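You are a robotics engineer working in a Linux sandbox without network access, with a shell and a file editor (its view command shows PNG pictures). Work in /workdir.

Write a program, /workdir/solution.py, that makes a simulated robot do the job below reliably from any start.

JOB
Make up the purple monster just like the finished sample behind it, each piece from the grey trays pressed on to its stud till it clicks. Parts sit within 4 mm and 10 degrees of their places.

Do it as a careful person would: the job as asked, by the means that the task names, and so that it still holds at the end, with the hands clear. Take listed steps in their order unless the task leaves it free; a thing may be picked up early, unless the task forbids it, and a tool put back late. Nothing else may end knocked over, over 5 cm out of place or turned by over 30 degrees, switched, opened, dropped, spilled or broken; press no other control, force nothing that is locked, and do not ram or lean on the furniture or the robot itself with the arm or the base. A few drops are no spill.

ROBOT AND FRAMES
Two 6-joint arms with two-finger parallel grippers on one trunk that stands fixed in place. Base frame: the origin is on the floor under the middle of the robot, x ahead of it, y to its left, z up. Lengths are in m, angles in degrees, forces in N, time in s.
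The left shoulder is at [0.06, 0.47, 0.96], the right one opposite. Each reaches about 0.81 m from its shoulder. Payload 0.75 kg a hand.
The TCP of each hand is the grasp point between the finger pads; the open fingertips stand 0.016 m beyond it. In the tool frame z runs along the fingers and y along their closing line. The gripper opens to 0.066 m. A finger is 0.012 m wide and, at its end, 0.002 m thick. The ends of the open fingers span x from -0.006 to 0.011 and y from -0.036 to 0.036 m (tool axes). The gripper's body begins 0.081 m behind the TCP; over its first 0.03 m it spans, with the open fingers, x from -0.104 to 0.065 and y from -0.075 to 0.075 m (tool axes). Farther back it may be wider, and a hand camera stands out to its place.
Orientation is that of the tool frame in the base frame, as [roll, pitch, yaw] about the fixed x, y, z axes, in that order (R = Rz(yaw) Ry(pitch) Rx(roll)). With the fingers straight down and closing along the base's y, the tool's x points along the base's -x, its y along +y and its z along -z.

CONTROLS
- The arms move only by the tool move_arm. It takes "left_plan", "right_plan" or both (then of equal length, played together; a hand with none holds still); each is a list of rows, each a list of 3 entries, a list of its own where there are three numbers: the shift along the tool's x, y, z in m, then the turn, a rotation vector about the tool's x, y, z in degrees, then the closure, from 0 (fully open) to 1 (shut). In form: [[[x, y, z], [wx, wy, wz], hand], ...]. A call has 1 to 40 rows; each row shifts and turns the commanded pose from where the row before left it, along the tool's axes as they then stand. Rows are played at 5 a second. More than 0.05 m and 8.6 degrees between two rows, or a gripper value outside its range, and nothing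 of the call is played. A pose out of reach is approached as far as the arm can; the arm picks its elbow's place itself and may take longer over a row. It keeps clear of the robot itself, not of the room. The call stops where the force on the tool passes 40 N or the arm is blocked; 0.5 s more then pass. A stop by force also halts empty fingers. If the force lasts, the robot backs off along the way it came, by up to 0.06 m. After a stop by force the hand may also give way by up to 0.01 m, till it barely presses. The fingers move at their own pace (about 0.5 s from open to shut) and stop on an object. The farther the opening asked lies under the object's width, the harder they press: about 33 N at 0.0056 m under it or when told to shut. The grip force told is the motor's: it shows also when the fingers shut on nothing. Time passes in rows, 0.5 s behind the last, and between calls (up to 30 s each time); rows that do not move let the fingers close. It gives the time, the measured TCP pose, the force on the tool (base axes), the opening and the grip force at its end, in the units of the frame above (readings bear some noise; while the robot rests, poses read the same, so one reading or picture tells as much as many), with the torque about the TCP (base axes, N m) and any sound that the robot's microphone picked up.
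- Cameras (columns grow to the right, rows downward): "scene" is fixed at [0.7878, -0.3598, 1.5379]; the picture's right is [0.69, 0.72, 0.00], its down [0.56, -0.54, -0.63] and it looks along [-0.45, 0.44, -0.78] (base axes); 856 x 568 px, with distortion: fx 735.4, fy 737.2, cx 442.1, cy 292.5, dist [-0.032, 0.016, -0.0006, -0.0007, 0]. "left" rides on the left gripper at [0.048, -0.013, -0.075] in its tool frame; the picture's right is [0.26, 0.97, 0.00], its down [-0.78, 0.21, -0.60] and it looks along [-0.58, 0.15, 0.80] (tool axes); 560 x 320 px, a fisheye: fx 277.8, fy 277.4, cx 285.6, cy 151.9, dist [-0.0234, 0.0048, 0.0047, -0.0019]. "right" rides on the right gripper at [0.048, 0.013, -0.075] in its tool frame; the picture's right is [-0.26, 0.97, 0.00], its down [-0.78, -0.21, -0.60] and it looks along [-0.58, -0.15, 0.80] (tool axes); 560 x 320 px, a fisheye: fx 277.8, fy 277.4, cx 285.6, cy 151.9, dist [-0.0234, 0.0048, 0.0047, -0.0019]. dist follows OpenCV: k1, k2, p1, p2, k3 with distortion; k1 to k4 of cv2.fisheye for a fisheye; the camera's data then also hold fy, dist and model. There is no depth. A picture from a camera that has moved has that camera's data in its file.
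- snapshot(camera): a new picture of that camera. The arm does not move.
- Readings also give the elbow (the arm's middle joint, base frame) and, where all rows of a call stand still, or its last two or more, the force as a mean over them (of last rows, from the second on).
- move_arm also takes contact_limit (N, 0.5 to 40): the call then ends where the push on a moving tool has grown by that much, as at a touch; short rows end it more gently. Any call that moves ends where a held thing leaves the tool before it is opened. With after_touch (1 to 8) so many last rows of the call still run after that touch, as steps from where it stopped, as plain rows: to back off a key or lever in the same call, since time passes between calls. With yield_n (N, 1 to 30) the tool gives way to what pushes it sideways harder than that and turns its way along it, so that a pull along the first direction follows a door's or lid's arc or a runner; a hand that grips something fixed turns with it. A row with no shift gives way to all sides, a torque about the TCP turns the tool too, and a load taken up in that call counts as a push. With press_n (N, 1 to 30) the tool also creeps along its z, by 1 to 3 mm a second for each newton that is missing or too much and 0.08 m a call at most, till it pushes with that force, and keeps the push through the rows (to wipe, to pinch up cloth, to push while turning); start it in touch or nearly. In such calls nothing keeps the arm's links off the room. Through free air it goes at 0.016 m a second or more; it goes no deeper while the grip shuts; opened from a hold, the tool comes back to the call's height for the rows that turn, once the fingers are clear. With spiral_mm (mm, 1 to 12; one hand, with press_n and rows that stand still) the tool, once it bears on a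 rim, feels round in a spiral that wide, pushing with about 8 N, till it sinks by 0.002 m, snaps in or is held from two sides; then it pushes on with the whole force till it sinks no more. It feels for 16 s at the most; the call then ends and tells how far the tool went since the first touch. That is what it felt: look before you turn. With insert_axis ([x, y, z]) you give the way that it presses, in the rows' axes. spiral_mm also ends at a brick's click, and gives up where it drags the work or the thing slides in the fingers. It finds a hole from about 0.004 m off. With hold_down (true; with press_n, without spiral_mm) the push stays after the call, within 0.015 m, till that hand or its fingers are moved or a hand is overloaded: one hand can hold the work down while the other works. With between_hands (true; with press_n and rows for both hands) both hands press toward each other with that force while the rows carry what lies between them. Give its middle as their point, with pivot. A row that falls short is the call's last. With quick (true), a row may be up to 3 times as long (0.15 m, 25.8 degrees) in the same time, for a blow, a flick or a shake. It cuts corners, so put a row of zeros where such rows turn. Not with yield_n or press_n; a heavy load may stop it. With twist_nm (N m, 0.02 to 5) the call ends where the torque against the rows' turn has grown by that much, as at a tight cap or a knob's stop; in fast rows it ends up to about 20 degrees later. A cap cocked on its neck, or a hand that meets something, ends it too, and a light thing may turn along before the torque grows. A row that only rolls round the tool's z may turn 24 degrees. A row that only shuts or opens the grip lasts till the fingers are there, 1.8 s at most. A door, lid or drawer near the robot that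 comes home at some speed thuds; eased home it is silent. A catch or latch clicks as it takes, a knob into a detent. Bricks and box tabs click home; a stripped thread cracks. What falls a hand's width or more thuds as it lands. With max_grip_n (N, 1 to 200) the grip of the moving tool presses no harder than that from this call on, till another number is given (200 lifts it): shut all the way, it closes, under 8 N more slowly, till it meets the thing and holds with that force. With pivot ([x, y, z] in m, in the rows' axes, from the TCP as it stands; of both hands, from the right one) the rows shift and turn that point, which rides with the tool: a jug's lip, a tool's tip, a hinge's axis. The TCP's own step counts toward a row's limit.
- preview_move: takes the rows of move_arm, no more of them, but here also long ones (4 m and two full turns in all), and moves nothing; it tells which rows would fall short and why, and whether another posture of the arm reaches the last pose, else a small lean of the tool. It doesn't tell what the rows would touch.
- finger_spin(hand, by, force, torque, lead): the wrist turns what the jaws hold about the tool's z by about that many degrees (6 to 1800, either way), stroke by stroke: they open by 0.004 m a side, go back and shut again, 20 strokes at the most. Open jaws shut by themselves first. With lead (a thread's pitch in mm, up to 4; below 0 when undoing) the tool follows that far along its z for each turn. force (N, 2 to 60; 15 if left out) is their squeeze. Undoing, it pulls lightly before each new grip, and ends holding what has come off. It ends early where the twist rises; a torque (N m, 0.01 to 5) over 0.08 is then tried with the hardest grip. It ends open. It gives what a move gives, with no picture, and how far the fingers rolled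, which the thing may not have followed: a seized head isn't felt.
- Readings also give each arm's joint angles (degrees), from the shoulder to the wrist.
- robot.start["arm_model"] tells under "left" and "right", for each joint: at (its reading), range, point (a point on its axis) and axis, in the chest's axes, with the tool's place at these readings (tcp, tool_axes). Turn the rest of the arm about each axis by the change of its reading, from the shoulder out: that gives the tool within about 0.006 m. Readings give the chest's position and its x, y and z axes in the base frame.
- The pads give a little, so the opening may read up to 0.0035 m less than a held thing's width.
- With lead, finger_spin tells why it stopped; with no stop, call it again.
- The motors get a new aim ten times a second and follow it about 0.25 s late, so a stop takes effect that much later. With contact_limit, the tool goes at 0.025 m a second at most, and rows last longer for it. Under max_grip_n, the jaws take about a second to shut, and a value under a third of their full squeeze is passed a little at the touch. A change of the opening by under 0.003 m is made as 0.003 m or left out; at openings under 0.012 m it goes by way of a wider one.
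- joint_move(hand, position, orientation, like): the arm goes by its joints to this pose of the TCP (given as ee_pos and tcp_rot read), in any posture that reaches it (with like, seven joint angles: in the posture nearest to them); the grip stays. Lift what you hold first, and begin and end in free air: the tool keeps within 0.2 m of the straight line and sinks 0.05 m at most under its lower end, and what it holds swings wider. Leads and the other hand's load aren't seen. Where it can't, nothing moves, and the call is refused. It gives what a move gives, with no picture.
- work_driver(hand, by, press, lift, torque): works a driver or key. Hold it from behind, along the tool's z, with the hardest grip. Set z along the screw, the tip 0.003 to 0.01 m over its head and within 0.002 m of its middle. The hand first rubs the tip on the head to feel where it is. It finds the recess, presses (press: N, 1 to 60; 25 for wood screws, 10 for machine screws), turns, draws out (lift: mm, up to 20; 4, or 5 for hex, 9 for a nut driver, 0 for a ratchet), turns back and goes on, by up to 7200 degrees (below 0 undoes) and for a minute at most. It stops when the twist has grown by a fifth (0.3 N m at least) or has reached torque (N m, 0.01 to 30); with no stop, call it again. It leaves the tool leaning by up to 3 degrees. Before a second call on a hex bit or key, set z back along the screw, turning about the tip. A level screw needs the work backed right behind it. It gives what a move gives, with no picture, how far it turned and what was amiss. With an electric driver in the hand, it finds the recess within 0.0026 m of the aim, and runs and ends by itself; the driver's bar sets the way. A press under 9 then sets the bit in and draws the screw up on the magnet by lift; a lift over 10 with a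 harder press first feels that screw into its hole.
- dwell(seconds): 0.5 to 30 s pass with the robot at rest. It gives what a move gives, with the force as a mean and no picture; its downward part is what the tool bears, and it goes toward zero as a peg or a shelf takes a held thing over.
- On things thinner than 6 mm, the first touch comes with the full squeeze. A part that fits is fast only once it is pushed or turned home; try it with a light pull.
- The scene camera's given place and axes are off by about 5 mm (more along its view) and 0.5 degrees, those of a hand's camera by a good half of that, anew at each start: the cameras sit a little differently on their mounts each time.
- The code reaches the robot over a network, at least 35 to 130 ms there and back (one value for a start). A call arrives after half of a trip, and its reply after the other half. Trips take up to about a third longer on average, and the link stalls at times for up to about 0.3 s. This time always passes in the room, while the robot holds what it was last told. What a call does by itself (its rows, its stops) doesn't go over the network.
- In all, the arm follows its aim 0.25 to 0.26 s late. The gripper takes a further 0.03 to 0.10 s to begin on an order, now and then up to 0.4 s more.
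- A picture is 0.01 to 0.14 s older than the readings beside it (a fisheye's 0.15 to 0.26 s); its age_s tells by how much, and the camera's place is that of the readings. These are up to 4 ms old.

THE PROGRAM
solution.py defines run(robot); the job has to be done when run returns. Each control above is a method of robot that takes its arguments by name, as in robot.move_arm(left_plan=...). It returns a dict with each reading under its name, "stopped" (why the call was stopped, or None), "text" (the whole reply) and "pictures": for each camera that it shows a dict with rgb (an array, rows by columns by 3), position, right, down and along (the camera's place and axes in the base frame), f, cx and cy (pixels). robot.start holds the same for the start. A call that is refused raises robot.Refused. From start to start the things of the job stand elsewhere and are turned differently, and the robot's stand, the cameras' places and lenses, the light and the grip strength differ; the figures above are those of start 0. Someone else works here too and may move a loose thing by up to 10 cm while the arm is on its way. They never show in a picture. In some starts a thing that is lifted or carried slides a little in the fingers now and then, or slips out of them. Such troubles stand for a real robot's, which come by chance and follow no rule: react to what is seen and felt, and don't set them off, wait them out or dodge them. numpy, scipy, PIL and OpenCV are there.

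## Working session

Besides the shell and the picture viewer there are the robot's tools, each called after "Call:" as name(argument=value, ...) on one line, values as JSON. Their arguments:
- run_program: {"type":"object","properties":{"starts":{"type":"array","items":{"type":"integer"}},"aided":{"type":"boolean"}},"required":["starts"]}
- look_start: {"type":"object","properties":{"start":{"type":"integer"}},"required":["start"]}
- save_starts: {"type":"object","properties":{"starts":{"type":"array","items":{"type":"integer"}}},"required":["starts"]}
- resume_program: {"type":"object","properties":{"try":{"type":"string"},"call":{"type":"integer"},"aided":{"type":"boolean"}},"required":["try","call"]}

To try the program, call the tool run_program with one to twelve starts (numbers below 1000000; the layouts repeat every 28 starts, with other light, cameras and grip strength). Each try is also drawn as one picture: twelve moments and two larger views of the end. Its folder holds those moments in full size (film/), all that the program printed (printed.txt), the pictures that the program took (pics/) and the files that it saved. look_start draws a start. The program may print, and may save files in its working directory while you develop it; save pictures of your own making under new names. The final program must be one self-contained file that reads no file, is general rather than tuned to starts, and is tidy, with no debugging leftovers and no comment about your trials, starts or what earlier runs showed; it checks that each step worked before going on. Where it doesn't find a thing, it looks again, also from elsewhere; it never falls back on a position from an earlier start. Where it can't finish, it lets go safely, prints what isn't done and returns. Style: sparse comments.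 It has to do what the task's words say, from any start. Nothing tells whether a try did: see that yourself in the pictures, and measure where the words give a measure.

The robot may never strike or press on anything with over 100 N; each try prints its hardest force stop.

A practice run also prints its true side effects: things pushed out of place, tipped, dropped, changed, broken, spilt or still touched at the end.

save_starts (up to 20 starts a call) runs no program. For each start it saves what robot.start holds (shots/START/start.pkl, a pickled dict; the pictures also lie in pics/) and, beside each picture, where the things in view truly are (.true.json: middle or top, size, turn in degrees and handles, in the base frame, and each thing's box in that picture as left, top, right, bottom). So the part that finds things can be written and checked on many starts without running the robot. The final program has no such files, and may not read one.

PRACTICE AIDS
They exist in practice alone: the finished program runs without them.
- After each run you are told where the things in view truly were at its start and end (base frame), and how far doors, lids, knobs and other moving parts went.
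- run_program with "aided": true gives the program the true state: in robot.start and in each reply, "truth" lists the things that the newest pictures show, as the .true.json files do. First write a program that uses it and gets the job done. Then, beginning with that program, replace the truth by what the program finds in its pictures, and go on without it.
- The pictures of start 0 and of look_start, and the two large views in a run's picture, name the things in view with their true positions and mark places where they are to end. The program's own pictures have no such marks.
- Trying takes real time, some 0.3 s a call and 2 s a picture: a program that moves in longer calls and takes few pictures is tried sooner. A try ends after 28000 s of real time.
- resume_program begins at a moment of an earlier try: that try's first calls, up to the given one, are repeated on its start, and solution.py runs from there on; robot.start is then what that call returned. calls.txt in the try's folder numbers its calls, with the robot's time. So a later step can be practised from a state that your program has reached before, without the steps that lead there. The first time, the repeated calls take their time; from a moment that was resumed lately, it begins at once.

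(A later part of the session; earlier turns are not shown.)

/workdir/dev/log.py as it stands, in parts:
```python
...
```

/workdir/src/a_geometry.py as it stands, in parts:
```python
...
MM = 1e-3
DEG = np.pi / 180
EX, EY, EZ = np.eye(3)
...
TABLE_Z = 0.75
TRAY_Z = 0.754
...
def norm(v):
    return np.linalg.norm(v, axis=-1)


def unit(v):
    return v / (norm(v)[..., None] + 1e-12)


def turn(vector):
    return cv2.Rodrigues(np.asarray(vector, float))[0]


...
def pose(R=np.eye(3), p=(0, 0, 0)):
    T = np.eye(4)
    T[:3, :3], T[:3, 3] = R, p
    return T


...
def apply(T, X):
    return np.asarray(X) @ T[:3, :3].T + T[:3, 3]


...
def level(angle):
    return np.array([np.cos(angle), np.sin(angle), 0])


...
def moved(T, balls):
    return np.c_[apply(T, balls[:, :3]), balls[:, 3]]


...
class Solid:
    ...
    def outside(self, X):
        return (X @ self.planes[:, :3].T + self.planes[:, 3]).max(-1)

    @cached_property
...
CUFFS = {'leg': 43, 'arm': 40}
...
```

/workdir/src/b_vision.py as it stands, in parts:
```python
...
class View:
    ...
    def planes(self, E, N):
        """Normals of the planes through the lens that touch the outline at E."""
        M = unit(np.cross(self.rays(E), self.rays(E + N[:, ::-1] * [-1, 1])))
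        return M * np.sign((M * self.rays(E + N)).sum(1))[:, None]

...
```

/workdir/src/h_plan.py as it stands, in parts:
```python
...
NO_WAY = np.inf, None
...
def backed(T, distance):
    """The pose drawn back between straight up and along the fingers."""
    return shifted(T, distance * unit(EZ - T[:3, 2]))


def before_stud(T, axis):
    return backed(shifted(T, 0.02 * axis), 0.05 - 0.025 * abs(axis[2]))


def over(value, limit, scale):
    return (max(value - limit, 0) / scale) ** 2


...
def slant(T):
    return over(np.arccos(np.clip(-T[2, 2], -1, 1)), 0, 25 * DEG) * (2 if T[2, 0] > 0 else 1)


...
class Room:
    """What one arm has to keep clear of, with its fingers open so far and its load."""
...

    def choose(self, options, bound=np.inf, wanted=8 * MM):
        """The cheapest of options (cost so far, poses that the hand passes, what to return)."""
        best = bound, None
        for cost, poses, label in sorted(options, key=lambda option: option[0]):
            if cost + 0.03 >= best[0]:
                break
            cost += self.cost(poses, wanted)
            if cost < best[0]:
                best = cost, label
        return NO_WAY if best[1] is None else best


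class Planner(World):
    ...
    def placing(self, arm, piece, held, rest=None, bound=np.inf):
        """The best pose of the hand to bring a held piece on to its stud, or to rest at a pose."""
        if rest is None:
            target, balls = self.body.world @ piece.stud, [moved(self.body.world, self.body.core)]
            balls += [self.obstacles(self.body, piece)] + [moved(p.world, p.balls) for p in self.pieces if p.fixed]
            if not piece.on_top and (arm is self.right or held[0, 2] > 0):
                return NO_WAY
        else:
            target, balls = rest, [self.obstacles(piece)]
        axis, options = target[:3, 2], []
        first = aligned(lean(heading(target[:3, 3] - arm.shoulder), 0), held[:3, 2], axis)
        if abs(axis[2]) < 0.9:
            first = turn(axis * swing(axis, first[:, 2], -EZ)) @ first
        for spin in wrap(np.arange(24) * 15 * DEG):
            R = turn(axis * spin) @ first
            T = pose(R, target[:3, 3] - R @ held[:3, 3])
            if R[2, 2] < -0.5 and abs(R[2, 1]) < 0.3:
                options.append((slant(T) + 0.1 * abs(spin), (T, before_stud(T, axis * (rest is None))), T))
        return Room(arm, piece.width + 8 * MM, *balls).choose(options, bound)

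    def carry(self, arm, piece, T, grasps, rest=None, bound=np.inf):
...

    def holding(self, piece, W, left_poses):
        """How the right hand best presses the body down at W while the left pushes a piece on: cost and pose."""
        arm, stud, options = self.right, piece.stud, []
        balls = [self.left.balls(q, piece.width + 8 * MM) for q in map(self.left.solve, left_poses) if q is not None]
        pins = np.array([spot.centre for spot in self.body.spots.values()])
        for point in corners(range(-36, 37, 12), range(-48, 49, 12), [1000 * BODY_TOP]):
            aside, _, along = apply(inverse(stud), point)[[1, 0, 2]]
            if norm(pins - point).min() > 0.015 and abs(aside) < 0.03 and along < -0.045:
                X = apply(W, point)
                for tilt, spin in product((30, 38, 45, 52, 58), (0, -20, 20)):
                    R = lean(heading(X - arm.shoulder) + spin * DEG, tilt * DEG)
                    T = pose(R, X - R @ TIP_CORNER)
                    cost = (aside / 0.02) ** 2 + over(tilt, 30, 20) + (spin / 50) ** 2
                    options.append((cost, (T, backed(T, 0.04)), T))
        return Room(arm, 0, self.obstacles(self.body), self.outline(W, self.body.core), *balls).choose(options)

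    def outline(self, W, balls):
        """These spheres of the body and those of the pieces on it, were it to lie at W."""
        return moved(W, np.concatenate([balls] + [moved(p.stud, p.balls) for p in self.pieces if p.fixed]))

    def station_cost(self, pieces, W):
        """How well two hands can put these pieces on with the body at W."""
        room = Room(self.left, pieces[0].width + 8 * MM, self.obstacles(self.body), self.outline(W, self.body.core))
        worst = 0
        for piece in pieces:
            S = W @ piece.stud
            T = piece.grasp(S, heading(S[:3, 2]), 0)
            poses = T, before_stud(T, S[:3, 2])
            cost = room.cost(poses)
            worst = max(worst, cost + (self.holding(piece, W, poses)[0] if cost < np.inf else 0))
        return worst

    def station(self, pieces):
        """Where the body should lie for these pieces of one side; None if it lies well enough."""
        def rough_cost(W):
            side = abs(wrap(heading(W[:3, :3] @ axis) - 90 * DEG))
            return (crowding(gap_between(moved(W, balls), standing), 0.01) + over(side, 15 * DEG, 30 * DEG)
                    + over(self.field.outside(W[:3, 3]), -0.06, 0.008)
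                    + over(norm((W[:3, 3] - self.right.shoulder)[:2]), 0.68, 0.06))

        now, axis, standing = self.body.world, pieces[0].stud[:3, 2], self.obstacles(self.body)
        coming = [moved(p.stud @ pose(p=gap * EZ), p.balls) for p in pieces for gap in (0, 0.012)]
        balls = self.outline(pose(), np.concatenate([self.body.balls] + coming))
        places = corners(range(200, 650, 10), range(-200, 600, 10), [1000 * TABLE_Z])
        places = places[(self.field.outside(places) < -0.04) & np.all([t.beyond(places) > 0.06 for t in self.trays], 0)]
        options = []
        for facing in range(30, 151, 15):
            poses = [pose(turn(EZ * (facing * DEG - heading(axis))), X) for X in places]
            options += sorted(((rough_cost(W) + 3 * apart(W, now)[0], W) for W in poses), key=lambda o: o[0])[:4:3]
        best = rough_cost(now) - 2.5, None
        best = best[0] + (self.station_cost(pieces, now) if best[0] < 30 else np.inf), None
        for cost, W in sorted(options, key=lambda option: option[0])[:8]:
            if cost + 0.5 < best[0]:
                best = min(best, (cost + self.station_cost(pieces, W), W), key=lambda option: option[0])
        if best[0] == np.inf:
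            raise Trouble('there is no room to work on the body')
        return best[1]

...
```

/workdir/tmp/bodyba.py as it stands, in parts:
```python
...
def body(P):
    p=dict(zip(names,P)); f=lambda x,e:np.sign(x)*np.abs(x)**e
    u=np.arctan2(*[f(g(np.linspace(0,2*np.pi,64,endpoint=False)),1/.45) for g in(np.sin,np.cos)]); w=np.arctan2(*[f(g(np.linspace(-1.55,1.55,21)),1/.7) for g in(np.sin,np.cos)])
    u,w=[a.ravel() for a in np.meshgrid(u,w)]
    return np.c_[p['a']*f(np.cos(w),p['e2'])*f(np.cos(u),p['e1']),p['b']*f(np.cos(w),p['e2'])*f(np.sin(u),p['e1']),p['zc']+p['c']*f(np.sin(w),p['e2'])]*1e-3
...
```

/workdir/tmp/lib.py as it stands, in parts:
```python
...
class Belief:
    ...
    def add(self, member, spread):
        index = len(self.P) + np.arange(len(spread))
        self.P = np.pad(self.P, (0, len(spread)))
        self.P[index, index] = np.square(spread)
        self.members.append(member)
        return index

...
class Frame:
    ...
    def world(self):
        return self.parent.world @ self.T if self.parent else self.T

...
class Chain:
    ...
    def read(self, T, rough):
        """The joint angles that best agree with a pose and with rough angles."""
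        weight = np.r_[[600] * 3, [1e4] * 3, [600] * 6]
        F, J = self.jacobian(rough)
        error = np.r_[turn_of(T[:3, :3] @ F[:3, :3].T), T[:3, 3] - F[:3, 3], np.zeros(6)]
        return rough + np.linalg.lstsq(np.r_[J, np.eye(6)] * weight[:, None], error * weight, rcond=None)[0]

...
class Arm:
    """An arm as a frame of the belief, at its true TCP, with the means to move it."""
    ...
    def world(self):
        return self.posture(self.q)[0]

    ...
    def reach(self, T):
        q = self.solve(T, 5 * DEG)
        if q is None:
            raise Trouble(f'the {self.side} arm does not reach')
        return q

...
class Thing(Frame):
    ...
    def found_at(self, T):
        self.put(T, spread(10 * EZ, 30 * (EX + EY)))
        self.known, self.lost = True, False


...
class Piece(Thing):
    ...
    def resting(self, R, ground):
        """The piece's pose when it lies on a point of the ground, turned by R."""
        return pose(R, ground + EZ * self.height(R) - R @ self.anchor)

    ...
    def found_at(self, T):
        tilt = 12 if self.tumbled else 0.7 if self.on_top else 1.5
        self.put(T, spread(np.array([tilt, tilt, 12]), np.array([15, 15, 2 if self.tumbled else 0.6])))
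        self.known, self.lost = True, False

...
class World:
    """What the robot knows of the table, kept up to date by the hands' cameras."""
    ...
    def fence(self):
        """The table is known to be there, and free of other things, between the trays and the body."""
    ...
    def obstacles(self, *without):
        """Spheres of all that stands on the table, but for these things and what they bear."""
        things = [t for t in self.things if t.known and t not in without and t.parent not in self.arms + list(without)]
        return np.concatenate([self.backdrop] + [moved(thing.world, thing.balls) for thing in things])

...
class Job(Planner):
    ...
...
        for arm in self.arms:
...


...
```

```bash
        axis = (self.body.world @ piece.stud)[:3, 2]
        start, away = arm.aim, self.misfit(piece)[2]
        rate, give = arm.rates(arm.q, -axis), arm.give(-axis, piece.T[:3, 3])
        for gap, force in PUSHES:
            aim = start + rate * (away - gap * MM) + give * force
            arm.creep([(arm.aim + aim) / 2, aim])
            self.check_load(arm)
            if arm.clicked:
                return True
            if force >= 6 and self.misfit(piece)[2] > 5.2 * MM:
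                break
        arm.creep(np.linspace(arm.aim, start - rate * 4 * MM, 5)[1:])
        return False

    def press_on(self, arm, piece):
        def goal(gap, aim=(0, 0)):
            S = body.world @ piece.stud
            R = aligned(body.world[:3, :3] @ hand, piece.T[:3, 2], S[:3, 2])
            across = unit(np.cross(S[:3, 2], S[:3, 3] - arm.camera.world[:3, 3]))
            offset = (aim[0] * np.cross(across, S[:3, 2]) + aim[1] * across) * MM + gap * S[:3, 2]
            return pose(R, S[:3, 3] + offset - R @ piece.T[:3, 3])

        body = self.body
        T = self.placing(arm, piece, piece.T)[1]
        if T is None:
            raise Trouble(f'the {piece.name} sits badly in the hand')
        hand, axis = body.world[:3, :3].T @ T[:3, :3], (body.world @ piece.stud)[:3, 2]
        self.travel(arm, before_stud(T, axis))
        self.look(arm, body)
        if not piece.on_top:
            self.hold_down(piece, (goal(0), arm.world))
        arm.move(shifted(goal(0.014), 0.004 * EZ), step=0.012)
        for aim in AIMS:
            self.look(arm, body)
            for _ in range(3):
                arm.arrive(goal(0.009, aim), -axis, piece.T[:3, 3])
                self.look(arm, body)
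                off = apply(arm.world, piece.T[:3, 3]) - apply(goal(0.009, aim), piece.T[:3, 3])
                if norm(np.cross(off, axis)) < 0.9 * MM:
                    break
            piece.fixed = self.push(arm, piece)
            body.doubt(1.5, 1.5)
            if piece.fixed:
                return self.confirm(arm, piece)
            piece.doubt(2, 1)
        raise Trouble(f'the {piece.name} does not go on')

    def confirm(self, arm, piece):
        self.let_go(arm, self.body)
        piece.put(piece.stud, spread(1, 0.5), self.body)
        if piece.on_top:
            self.body.cover(piece)
        self.release()
        self.look(arm)

    def recover(self):
        """Brings both hands into free air, whatever they were doing."""
        for arm in self.arms:
            with suppress(Trouble):
                arm.play([], still=2)
                self.check_load(arm)
            with suppress(Trouble):
                if arm.load is self.body:
                    self.let_go(arm)
                elif arm.load and not self.body.missing and norm(self.misfit(arm.load)) < 0.012:
                    arm.move(shifted(arm.world, 0.012 * (self.body.world @ arm.load.stud)[:3, 2]), step=0.004)
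        with suppress(Trouble):
            self.release()
        for arm in self.arms:
            with suppress(Trouble):
                if arm.world[2, 3] < TABLE_Z + 0.09:
                    arm.move(backed(arm.world, 0.04), step=0.012)

    def advance(self, piece):
        """Takes a piece one stage on: on to its stud, or to where the other hand can reach it."""
        for thing in [self.body] + self.trays:
            if thing.lost:
                self.find(thing)
        for arm in self.arms:
            if arm.load:
                self.set_down(arm, arm.load)
        if piece.lost:
            self.find(piece)
        if not piece.on_top:
            self.present(piece)
        arm, grasp, direct = self.route(piece)
        self.pick(arm, piece, grasp)
        if direct:
            self.press_on(arm, piece)
        else:
            self.set_down(arm, piece)

    def attach(self, piece):
        for _ in range(10):
            if not piece.fixed:
                try:
                    self.advance(piece)
                except Trouble as trouble:
                    print(f'{piece.name}: {trouble}')
                    self.recover()

    def order(self):
        """One arm's side, the horns, the other side and the legs, so the body turns one way; then the face."""
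        def rank(piece):
            if piece.on_top:
                return 4, piece.kind == 'nose'
            x, y, _ = piece.stud[:3, 2].round()
            return {(first, 0): 0, (0, 1): 1, (-first, 0): 2, (0, -1): 3}[x, y], piece.kind == 'ear'

        first = 1 if self.body.world[1, 0] > 0 else -1
        return sorted(self.pieces, key=rank)

    def work(self):
        self.survey()
        for piece in self.order():
            self.attach(piece)
        for arm in self.arms:
            self.park(arm)


def run(robot):
    job = Job(robot)
    job.work()
    left_over = [piece.name for piece in job.pieces if not piece.fixed]
    print('Not done: ' + ', '.join(left_over) if left_over else 'All pieces clicked on.')
E
sed -i 's/^from functools import/from contextlib import suppress\nfrom functools import/' src/a_geometry.py
cat > dev/dbg.py <<'E'


# ---- development helpers
import pickle, time, sys, os, traceback
np.set_printoptions(precision=2, suppress=True, linewidth=200)
def draw(sight, name=None, scale=1.5):
    v = sight.view
    im = cv2.resize((v.rgb[:, :, ::-1] * 255).astype(np.uint8), None, fx=scale, fy=scale)
    sight.places()
    pt = lambda u: tuple(((u + .5) * scale - .5).round().astype(int).tolist())
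    for k, (f, s, _) in enumerate(sight.parts):
        if s.colours:
            for u in sight.in_sight(k)[1]: cv2.circle(im, pt(u), 0, (0, 0, 255), -1)
    for f in getattr(sight, 'found', []):
        for u in f[3]: cv2.circle(im, pt(u), 0, (0, 255, 0), -1)
    im = im[::-1, ::-1].copy() if v.fisheye else im
    if name: cv2.imwrite(name, im, [cv2.IMWRITE_JPEG_QUALITY, 88])
    return im
E
cat > dev/log.py <<'E'
cv2.setNumThreads(1)
class Dev: n = 0; calls = 0; depth = 0; f = None; job = None; truth = {}; t0 = time.time(); draw = True; last = None
def log(*a):
    if Dev.f is None: Dev.f = open('log.txt', 'w')
    print('%4d' % Dev.calls, ' ' * Dev.depth + ' '.join(str(x) for x in a), file=Dev.f, flush=True)
def show(x):
    if isinstance(x, Thing): return x.name
    if isinstance(x, Arm): return x.side
    if isinstance(x, np.ndarray) and x.shape == (4, 4):
        return '<%.0f %.0f %.0f h%.0f t%.0f>' % (*(x[:3, 3] / MM), heading(-x[:3, 0] if x[2, 2] < 0 else x[:3, 0]) / DEG, np.degrees(np.arccos(min(1, abs(x[2, 2])))))
    if isinstance(x, (list, tuple)): return '[' + ' '.join(show(y) for y in x[:4]) + ']'
    if isinstance(x, (float, np.floating)): return '%.3g' % x
    if isinstance(x, np.ndarray): return np.array2string(x, precision=3)
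    return '' if callable(x) or isinstance(x, View) else str(x)
def trace(cls, name, after=None):
    f = getattr(cls, name)
    def g(self, *a, **k):
        log(name, *[show(x) for x in a]); Dev.depth += 1; t = time.process_time()
        try:
            r = f(self, *a, **k)
            if r is not None and not isinstance(r, View): log('->', show(r), '%.1fs' % (time.process_time() - t))
            if after: after(self, *a)
            return r
        except Trouble as e:
            if not getattr(e, 'told', 0): log('TROUBLE', e); e.told = 1
            raise
        finally: Dev.depth -= 1
    setattr(cls, name, g)
def inhand(j, arm, piece, *a): log('in hand', piece.T[:3, 3] / MM, piece.T[:3, 2], 'w', arm.width)
for n in 'survey find take_hold set_down present hold_down press_on push confirm recover advance route station handle inspect study'.split():
    if hasattr(Job, n): trace(Job, n)
trace(Job, 'pick', inhand)
_settle = World.settle
def settle(self, arm, view, things):
    r = _settle(self, arm, view, things); Dev.last = r[2]; sc, sh, _ = r
    weak = ['%s %s %s' % (t.name, '-' if sc[t] is None else '%.2f' % sc[t], np.array(sh[t])) for t in sc if (sh[t] and min(sh[t]) < .5) or len(things) == 1]
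    if weak: log('  weak:' if len(things) > 1 else '  found:', '; '.join(weak))
    lost = [t.name for t in sc if t.lost]
    if lost: log('  LOST', lost)
    return r
World.settle = settle
_locate = Sight.locate
def locate(self, thing, centre, reach, penalty):
    r = _locate(self, thing, centre, reach, penalty)
    if reach < .04 and r[0] > .35: log('  locate', thing.name, '%.2f' % r[0], r[2] / MM, r[1][:, 2])
    return r
Sight.locate = locate
_look = World.look
def look(self, arm, *needed):
    T0, b0, t = arm.world, self.body.world, time.process_time(); p = arm.load if isinstance(arm.load, Piece) else None; h0 = p.T if p else None; Dev.n += 1; n = Dev.n; Dev.last = None
    try: return _look(self, arm, *needed)
    finally:
        d, e = inverse(T0) @ arm.world, inverse(b0) @ self.body.world
        txt = ' held %s %.1f misfit %s' % ((p.T - h0)[:3, 3] / MM, apart(p.T, h0)[1] / DEG, self.misfit(p) / MM) if p and p.parent is arm else ''
        log('look %d %s %s tool %.1f %.1f body %.1f %.1f%s %.1fs' % (n, arm.side, show(arm.world), norm(d[:3, 3]) / MM, norm(turn_of(d)) / DEG, norm(e[:2, 3]) / MM, turn_of(e)[2] / DEG, txt, time.process_time() - t))
        if Dev.last and Dev.draw: draw(Dev.last, 'v%03d.jpg' % n)
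World.look = look
_arrive = Arm.arrive
def arrive(self, T, direction, point=np.zeros(3), **k):
    c = Dev.calls; r = _arrive(self, T, direction, point, **k); log('arrive', (apply(self.world, point) - apply(T, point)) / MM, Dev.calls - c); return r
Arm.arrive = arrive
_creep = Arm.creep
def creep(self, aims):
    _creep(self, aims)
    if sys._getframe(1).f_code.co_name == 'push': log('pushed', Dev.job.misfit(self.load) / MM, 'F', np.array(self.reply[self.side + '_contact_force']), self.width, self.reply.get('heard', ''))
    if sys._getframe(1).f_code.co_name == 'hold_down': log('held', (apply(self.world, TIP_CORNER)[2] - TABLE_Z - BODY_TOP) / MM, 'F', np.array(self.reply[self.side + '_contact_force']))
Arm.creep = creep
class Spy:
    def __init__(s, robot):
        s.robot, s.start, s.Refused = robot, robot.start, robot.Refused; s.f = open('replies.pkl', 'wb'); pickle.dump(robot.start, s.f)
    def __getattr__(s, name):
        def call(**k):
            r = getattr(s.robot, name)(**k); Dev.calls += 1; keep = dict(r)
            keep['pictures'] = {c: {a: b for a, b in p.items() if a != 'rgb'} for c, p in r.get('pictures', {}).items()}
            pickle.dump((name, k, keep), s.f); s.f.flush()
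            if name == 'joint_move': log('JUMP', k['hand'])
            if r.get('heard') and r['heard'] != 'snap': log('HEARD', r['heard'])
            if r.get('stopped'): log('STOPPED', r['stopped'])
            return r
        return call
_init = Job.__init__
def init(self, robot): _init(self, robot); Dev.job = self
Job.__init__ = init
_run = run
def run(robot):
    try: _run(Spy(robot))
    except Exception: log(traceback.format_exc()); raise
    finally: log('END real %.0f cpu %.0f' % (time.time() - Dev.t0, time.process_time()))
E
python build.py solution.py dev/dbg.py dev/log.py && python build.py tmp/lib.py dev/dbg.py && python -m pyflakes solution.py; wc -l src/*
```

```text
  275 src/a_geometry.py
  133 src/b_vision.py
  110 src/c_belief.py
  237 src/d_arm.py
  173 src/e_things.py
  191 src/f_sight.py
  138 src/g_world.py
  317 src/h_plan.py
  320 src/i_job.py
 1894 total
python3.13: No module named pyflakes
```

```bash
cd /workdir && cat > tmp/dry.py <<'E'
import sys,os,pickle
os.environ['OMP_NUM_THREADS']=os.environ['OPENBLAS_NUM_THREADS']='1'
src=''.join(open(p).read() for p in sorted(__import__('glob').glob('/workdir/src/*.py'))+['/workdir/dev/dbg.py','/workdir/dev/log.py'])
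open('/workdir/tmp/drylib%d.py'%os.getpid(),'w').write(src); exec(compile(src,'/workdir/tmp/drylib%d.py'%os.getpid(),'exec'))
class Fake:
    def __init__(s,k): s.start=pickle.load(open(f'/workdir/shots/{k}/start.pkl','rb'))
def follow(s,path,opening=None):
    s.q=s.aim=path[-1]; s.parked=False; Dev.calls+=1
    if opening is not None: s.width=opening
def play(s,aims,opening=None,still=0):
    Dev.calls+=1
    if opening==0:
        p=min([p for p in Dev.job.pieces if not p.fixed],key=lambda p:norm(p.middle-s.world[:3,3])); s.width=p.width-.0013 if norm(p.middle-s.world[:3,3])<.03 else .005
    elif opening is not None: s.width=opening
def arrive(s,T,*a,**k): s.q=s.aim=s.reach(T); Dev.calls+=2; return 0
Arm.follow=follow; Arm.play=play; Arm.arrive=arrive; Arm.creep=lambda s,a:None; Arm.jump=lambda s,q:setattr(s,'in_step',True); World.look=lambda s,arm,*n:None
def push(s,arm,piece): log('push at',show(arm.world),np.degrees(arm.q).round()); return True
Job.push=push
def load(j,k):
    T=pickle.load(open(f'/workdir/tmp/lay{k}.pkl','rb')); get=lambda n:[t for t in T if n in t['name'] and t['centre'][2]<.79]
    def flat(t,c,yaw): t.found_at(pose(turn(EZ*yaw*DEG),[c[0],c[1],TABLE_Z]))
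    b=get('monster body')[0]; flat(j.body,b['centre'],b['yaw']); s=[t for t in T if 'finished' in t['name']]
    flat(j.sample,*((s[0]['centre'],s[0]['yaw']+90) if s else (np.array(b['centre'])+[.15,0,0],0)))
    used=set()
    for p in j.pieces:
        c=[t for t in get(p.name if p.kind in CUFFS else 'monster belly button' if p.kind=='button' else 'monster '+p.kind) if tuple(np.round(t['centre'],2)) not in used][0]; used.add(tuple(np.round(c['centre'],2)))
        R=turn(EZ*c['yaw']*DEG)@turn(-EX*c['tilt']*DEG); 
        if p.kind=='horn' and R[1,2]>-.5: R=turn(EZ*(c['yaw']+180)*DEG)@turn(EY*90*DEG)
        p.found_at(p.resting(R,np.r_[c['centre'][:2],TRAY_Z]))
    leg=get('leg')[0]; yaw=leg['yaw']; c=np.mean([t['centre'] for t in get('-footed')+get('-handed')],0)+level((yaw+90)*DEG)*.03; flat(j.trays[0],c,yaw)
    ft=get('face tray'); flat(j.trays[1],*((ft[0]['centre'],ft[0]['yaw']) if ft else (np.mean([p.middle for p in j.pieces if p.on_top or p.kind=='ear'],0),get('monster nose')[0]['yaw'])))
    j.fence()
if __name__=='__main__':
  for k in map(int,sys.argv[1:]):
    Dev.f=open(f'/workdir/tmp/dry{k}.txt','w'); Dev.calls=0; t0=time.time(); j=Job(Fake(k)); load(j,k); j.survey=lambda:None; j.inspect=lambda:[]
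    try: j.work()
    except Exception: traceback.print_exc()
    Dev.f.flush(); L=open(f'/workdir/tmp/dry{k}.txt').read()
    print(k,'left over',[p.name for p in j.pieces if not p.fixed],'drags',L.count('handle'),'relays',L.count('set_down'),'right',L.count('press_on right'),'%.0fs'%(time.time()-t0),flush=True)
os.remove('/workdir/tmp/drylib%d.py'%os.getpid())
E
cd tmp && timeout 500 python dry.py 0 2>&1 | tail -30; cut -c1-170 dry0.txt | head -120
```

```text
second ear: the right hand cannot hold the body
first ear: the right hand cannot hold the body
0 left over [] drags 4 relays 7 right 1 104s
   0 advance red-handed arm
   0  present red-handed arm
   0   station [red-handed arm second ear]
   0    -> <440 110 750 h75 t0> 10.9s
   0   handle [<533 247 750 h7 t0> <526 237 750 h12 t0> <520 227 750 h17 t0> <513 218 750 h22 t0>]
   0    -> [<-3 6 63 h180 t0> 15] 0.2s
   0   take_hold left body  0.02 [0.003 0.008]
  11   station [red-handed arm second ear]
  11  route red-handed arm
  11   -> [left [6.12e-17 0] True] 0.0s
  11  pick left red-handed arm [6.12e-17 0]
  11   take_hold left red-handed arm  0.0342 [0.0167 0.0227]
  18   in hand [25.34  0.    8.8 ] [-1. -0.  0.] w 0.0199
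  18  press_on left red-handed arm
  19   hold_down red-handed arm [<478 187 780 h75 t0> <483 206 830 h75 t0>]
  26   push at <480 195 780 h75 t0> [ 33.  43.  79.   0.  58. 108.]
  26   confirm left red-handed arm
  31 advance second ear
  31  present second ear
  31   station [second ear]
  31  route second ear
  31   -> [right [0.0349 0] False] 0.5s
  31  pick right second ear [0.0349 0]
  31   take_hold right second ear  0.0382 [0.0207 0.0267]
  39   in hand [15.29 -0.    6.8 ] [-1.  0. -0.] w 0.0239
  39  set_down right second ear
  46 advance second ear
  46  present second ear
  46   station [second ear]
  46  route second ear
  46   -> [left [-0.785 0.349] True] 0.1s
  46  pick left second ear [-0.785 0.349]
  46   take_hold left second ear  0.0382 [0.0207 0.0267]
  54   in hand [14.6  0.   3.7] [-0.94 -0.    0.34] w 0.0239
  54  press_on left second ear
  55   hold_down second ear [<424 188 779 h75 t20> <427 199 828 h75 t20>]
  55    TROUBLE the right hand cannot hold the body
  55 recover
  58 advance second ear
  58  set_down left second ear
  65  present second ear
  65   station [second ear]
  65  route second ear
  65   -> [left [-0.785 0] True] 0.1s
  65  pick left second ear [-0.785 0]
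  65   take_hold left second ear  0.0382 [0.0207 0.0267]
  72   in hand [15.38 -0.    6.81] [-1.  0.  0.] w 0.0239
  72  press_on left second ear
  73   hold_down second ear [<425 191 778 h75 t0> <430 210 828 h75 t0>]
  80   push at <427 199 778 h75 t0> [ 36.  36.  93.   0.  51. 111.]
  80   confirm left second ear
  85 advance first horn
  85  present first horn
  85   station [first horn second horn]
  85    -> <430 110 750 h-15 t0> 14.8s
  85   handle [<440 110 750 h75 t0> <439 110 750 h70 t0> <439 110 750 h65 t0> <438 110 750 h60 t0>]
  85    -> [<1 2 63 h-80 t0> 19] 0.3s
  85   take_hold left body  0.02 [0.003 0.008]
  96   station [first horn second horn]
  96  route first horn
  96   -> [left [-1.64 0] True] 0.1s
  96  pick left first horn [-1.64 0]
  96   take_hold left first horn  0.034 [0.0165 0.0225]
 103   in hand [15.37 -0.    8.88] [-1.  0.  0.] w 0.019700000000000002
 103  press_on left first horn
 104   hold_down first horn [<428 201 780 h75 t0> <433 220 830 h75 t0>]
 111   push at <431 209 780 h75 t0> [ 35.  35.  94.   0.  50. 110.]
 111   confirm left first horn
 116 advance second horn
 116  present second horn
 116   station [second horn]
 116  route second horn
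 116   -> [left [-1.64 0] True] 0.1s
 116  pick left second horn [-1.64 0]
 116   take_hold left second horn  0.034 [0.0165 0.0225]
 124   in hand [15.37 -0.    8.89] [-1.  0.  0.] w 0.019700000000000002
 124  press_on left second horn
 125   hold_down second horn [<477 188 780 h75 t0> <482 207 830 h75 t0>]
 132   push at <479 196 780 h75 t0> [ 33.  42.  79.   0.  58. 108.]
 132   confirm left second horn
 137 advance yellow-handed arm
 137  present yellow-handed arm
 137   station [yellow-handed arm first ear]
 137    -> <430 140 750 h-105 t0> 10.6s
 137   handle [<430 117 750 h-15 t0> <430 125 750 h-15 t0> <430 132 750 h-15 t0> <430 140 750 h-15 t0>]
 137    -> [<3 7 63 h20 t0> 22] 0.2s
 137   take_hold left body  0.02 [0.003 0.008]
 148   station [yellow-handed arm first ear]
 148  route yellow-handed arm
 148   -> [left [6.12e-17 0] True] 0.0s
 148  pick left yellow-handed arm [6.12e-17 0]
 148   take_hold left yellow-handed arm  0.0342 [0.0167 0.0227]
 155   in hand [25.33  0.    8.8 ] [-1. -0.  0.] w 0.0199
 155  press_on left yellow-handed arm
 156   hold_down yellow-handed arm [<435 225 779 h75 t0> <441 245 829 h75 t0>]
 163   push at <438 234 779 h75 t0> [ 32.  34.  96.   0.  49. 107.]
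 163   confirm left yellow-handed arm
 168 advance first ear
 168  present first ear
 168   station [first ear]
 168  route first ear
 168   -> [right [0.0349 0.175] False] 1.2s
 168  pick right first ear [0.0349 0.175]
 168   take_hold right first ear  0.0382 [0.0207 0.0267]
 176   in hand [15.11 -0.    5.36] [-0.98  0.    0.17] w 0.0239
 176  set_down right first ear
 183 advance first ear
 183  present first ear
 183   station [first ear]
 183  route first ear
 183   -> [left [-0.785 0.349] True] 0.1s
 183  pick left first ear [-0.785 0.349]
 183   take_hold left first ear  0.0382 [0.0207 0.0267]
 191   in hand [14.6  0.   3.7] [-0.94 -0.    0.34] w 0.0239
 191  press_on left first ear
 192   hold_down first ear [<483 199 779 h75 t20> <486 210 828 h75 t20>]
 192    TROUBLE the right hand cannot hold the body
 192 recover
 195 advance first ear
 195  set_down left first ear
```

```bash
cd /workdir && python - <<'E'
p='src/a_geometry.py'; s=open(p).read()
s=s.replace('''        return (X @ self.planes[:, :3].T + self.planes[:, 3]).max(-1)
''','''        return (self.planes[:, :3] @ X.reshape(-1, 3).T + self.planes[:, 3:]).max(0).reshape(X.shape[:-1])
''')
s=s.replace("    return np.c_[apply(T, balls[:, :3]), balls[:, 3]]","    return np.hstack([apply(T, balls[:, :3]), balls[:, 3:]])")
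open(p,'w').write(s)
p='src/h_plan.py'; s=open(p).read()
s=s.replace('''        return Room(arm, piece.width + 8 * MM, *balls).choose(options, bound)
''','''        cost, T = Room(arm, piece.width + 8 * MM, *balls).choose(options, bound)
        if T is not None and rest is None and not piece.on_top and slant(T) > 0.1:
            cost += 2 * slant(T) + over(self.holding(piece, self.body.world, (T, before_stud(T, axis)))[0], 4, 2)
        return (cost, T) if cost < bound else NO_WAY
''')
s=s.replace('''        return Room(arm, 0, self.obstacles(self.body), self.outline(W, self.body.core), *balls).choose(options)
''','''        balls = np.concatenate(balls + [self.obstacles(self.body), self.outline(W, self.body.core)])
        balls = balls[(balls[:, :3] - W[:3, 3]) @ unit(W[:3, 3] - arm.shoulder) < 0.1]
        return Room(arm, 0, balls).choose(options, bound, patience=40)
''')
s=s.replace("def holding(self, piece, W, left_poses):","def holding(self, piece, W, left_poses, bound=np.inf):")
s=s.replace('''                    options.append((cost, (T, backed(T, 0.04)), T))''','''                    if norm(apply(T, -0.2 * EZ) - arm.shoulder) < 0.6:
                        options.append((cost, (T, backed(T, 0.04)), T))''')
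s=s.replace('''    def choose(self, options, bound=np.inf, wanted=8 * MM):''','''    def choose(self, options, bound=np.inf, wanted=8 * MM, patience=999):''')
s=s.replace('''        for cost, poses, label in sorted(options, key=lambda option: option[0]):
            if cost + 0.03 >= best[0]:''','''        for k, (cost, poses, label) in enumerate(sorted(options, key=lambda option: option[0])):
            if cost + 0.03 >= best[0] or (k > patience and best[0] < 10):''')
s=s.replace('''    def station_cost(self, pieces, W):''','''    def station_cost(self, pieces, W, bound=np.inf):''')
s=s.replace("(self.holding(piece, W, poses)[0] if cost < np.inf else 0))","(self.holding(piece, W, poses, bound - cost)[0] if max(cost, worst) < bound else 0))")
s=s.replace("(cost + self.station_cost(pieces, W), W)","(cost + self.station_cost(pieces, W, best[0] - cost), W)")
open(p,'w').write(s)
E
cd tmp && timeout 550 python -m cProfile -o prof dry.py 0 2>&1 | tail; python -c "
import pstats; pstats.Stats('prof').sort_stats('cumtime').print_stats(32)" | cut -c1-150 | tail -36
```

```text
0 left over [] drags 4 relays 6 right 1 52s

   ncalls  tottime  percall  cumtime  percall filename:lineno(function)
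    378/1    0.004    0.000   53.031   53.031 {built-in method builtins.exec}
        1    0.001    0.001   53.031   53.031 dry.py:1(<module>)
        1    0.000    0.000   52.367   52.367 /workdir/tmp/drylib3435.py:1888(work)
       14    0.000    0.000   52.335    3.738 /workdir/tmp/drylib3435.py:1868(attach)
   156/20    0.005    0.000   52.335    2.617 /workdir/tmp/drylib3435.py:1935(g)
       20    0.000    0.000   52.333    2.617 /workdir/tmp/drylib3435.py:1849(advance)
       11    0.001    0.000   28.846    2.622 /workdir/tmp/drylib3435.py:1731(present)
    15810    0.067    0.000   28.542    0.002 /workdir/tmp/drylib3435.py:1312(cost)
     3832    0.036    0.000   27.434    0.007 /workdir/tmp/drylib3435.py:1321(choose)
       15    0.099    0.007   26.755    1.784 /workdir/tmp/drylib3435.py:1508(station)
      138    0.238    0.002   20.428    0.148 /workdir/tmp/drylib3435.py:1473(holding)
    19946    3.352    0.000   16.720    0.001 /workdir/tmp/drylib3435.py:1301(clearance)
    25704    0.416    0.000   15.213    0.001 /workdir/tmp/drylib3435.py:654(solve)
       16    0.003    0.000   14.854    0.928 /workdir/tmp/drylib3435.py:1447(stopover)
       20    0.001    0.000   13.198    0.660 /workdir/tmp/drylib3435.py:1458(route)
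       82    0.014    0.000   13.113    0.160 /workdir/tmp/drylib3435.py:1496(station_cost)
24387/24315    0.058    0.000   12.997    0.001 {built-in method builtins.sorted}
    44145    0.058    0.000   12.919    0.000 /workdir/tmp/drylib3435.py:1524(<genexpr>)
    84579    0.463    0.000   12.789    0.000 /workdir/tmp/drylib3435.py:628(bending)
   108845    5.462    0.000   11.234    0.000 /workdir/tmp/drylib3435.py:544(forward)
    84627    1.547    0.000   11.036    0.000 /workdir/tmp/drylib3435.py:581(weight)
      837    0.126    0.000   10.132    0.012 /workdir/tmp/drylib3435.py:1392(placing)
      419    0.009    0.000    9.460    0.023 /workdir/tmp/drylib3435.py:1415(carry)
    24070    0.339    0.000    8.989    0.000 /workdir/tmp/drylib3435.py:632(posture)
    44025    0.351    0.000    8.824    0.000 /workdir/tmp/drylib3435.py:1510(rough_cost)
    68365    2.532    0.000    8.736    0.000 /workdir/tmp/drylib3435.py:121(gap_between)
      164    0.035    0.000    7.335    0.045 /workdir/tmp/drylib3435.py:1376(grasps)
   951845    0.575    0.000    6.702    0.000 /workdir/tmp/drylib3435.py:30(turn)
        6    0.000    0.000    6.044    1.007 /workdir/tmp/drylib3435.py:1716(set_down)
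   951845    5.951    0.000    5.951    0.000 {Rodrigues}
    68385    5.565    0.000    5.565    0.000 {built-in method scipy.spatial._distance_pybind.cdist_euclidean}
```

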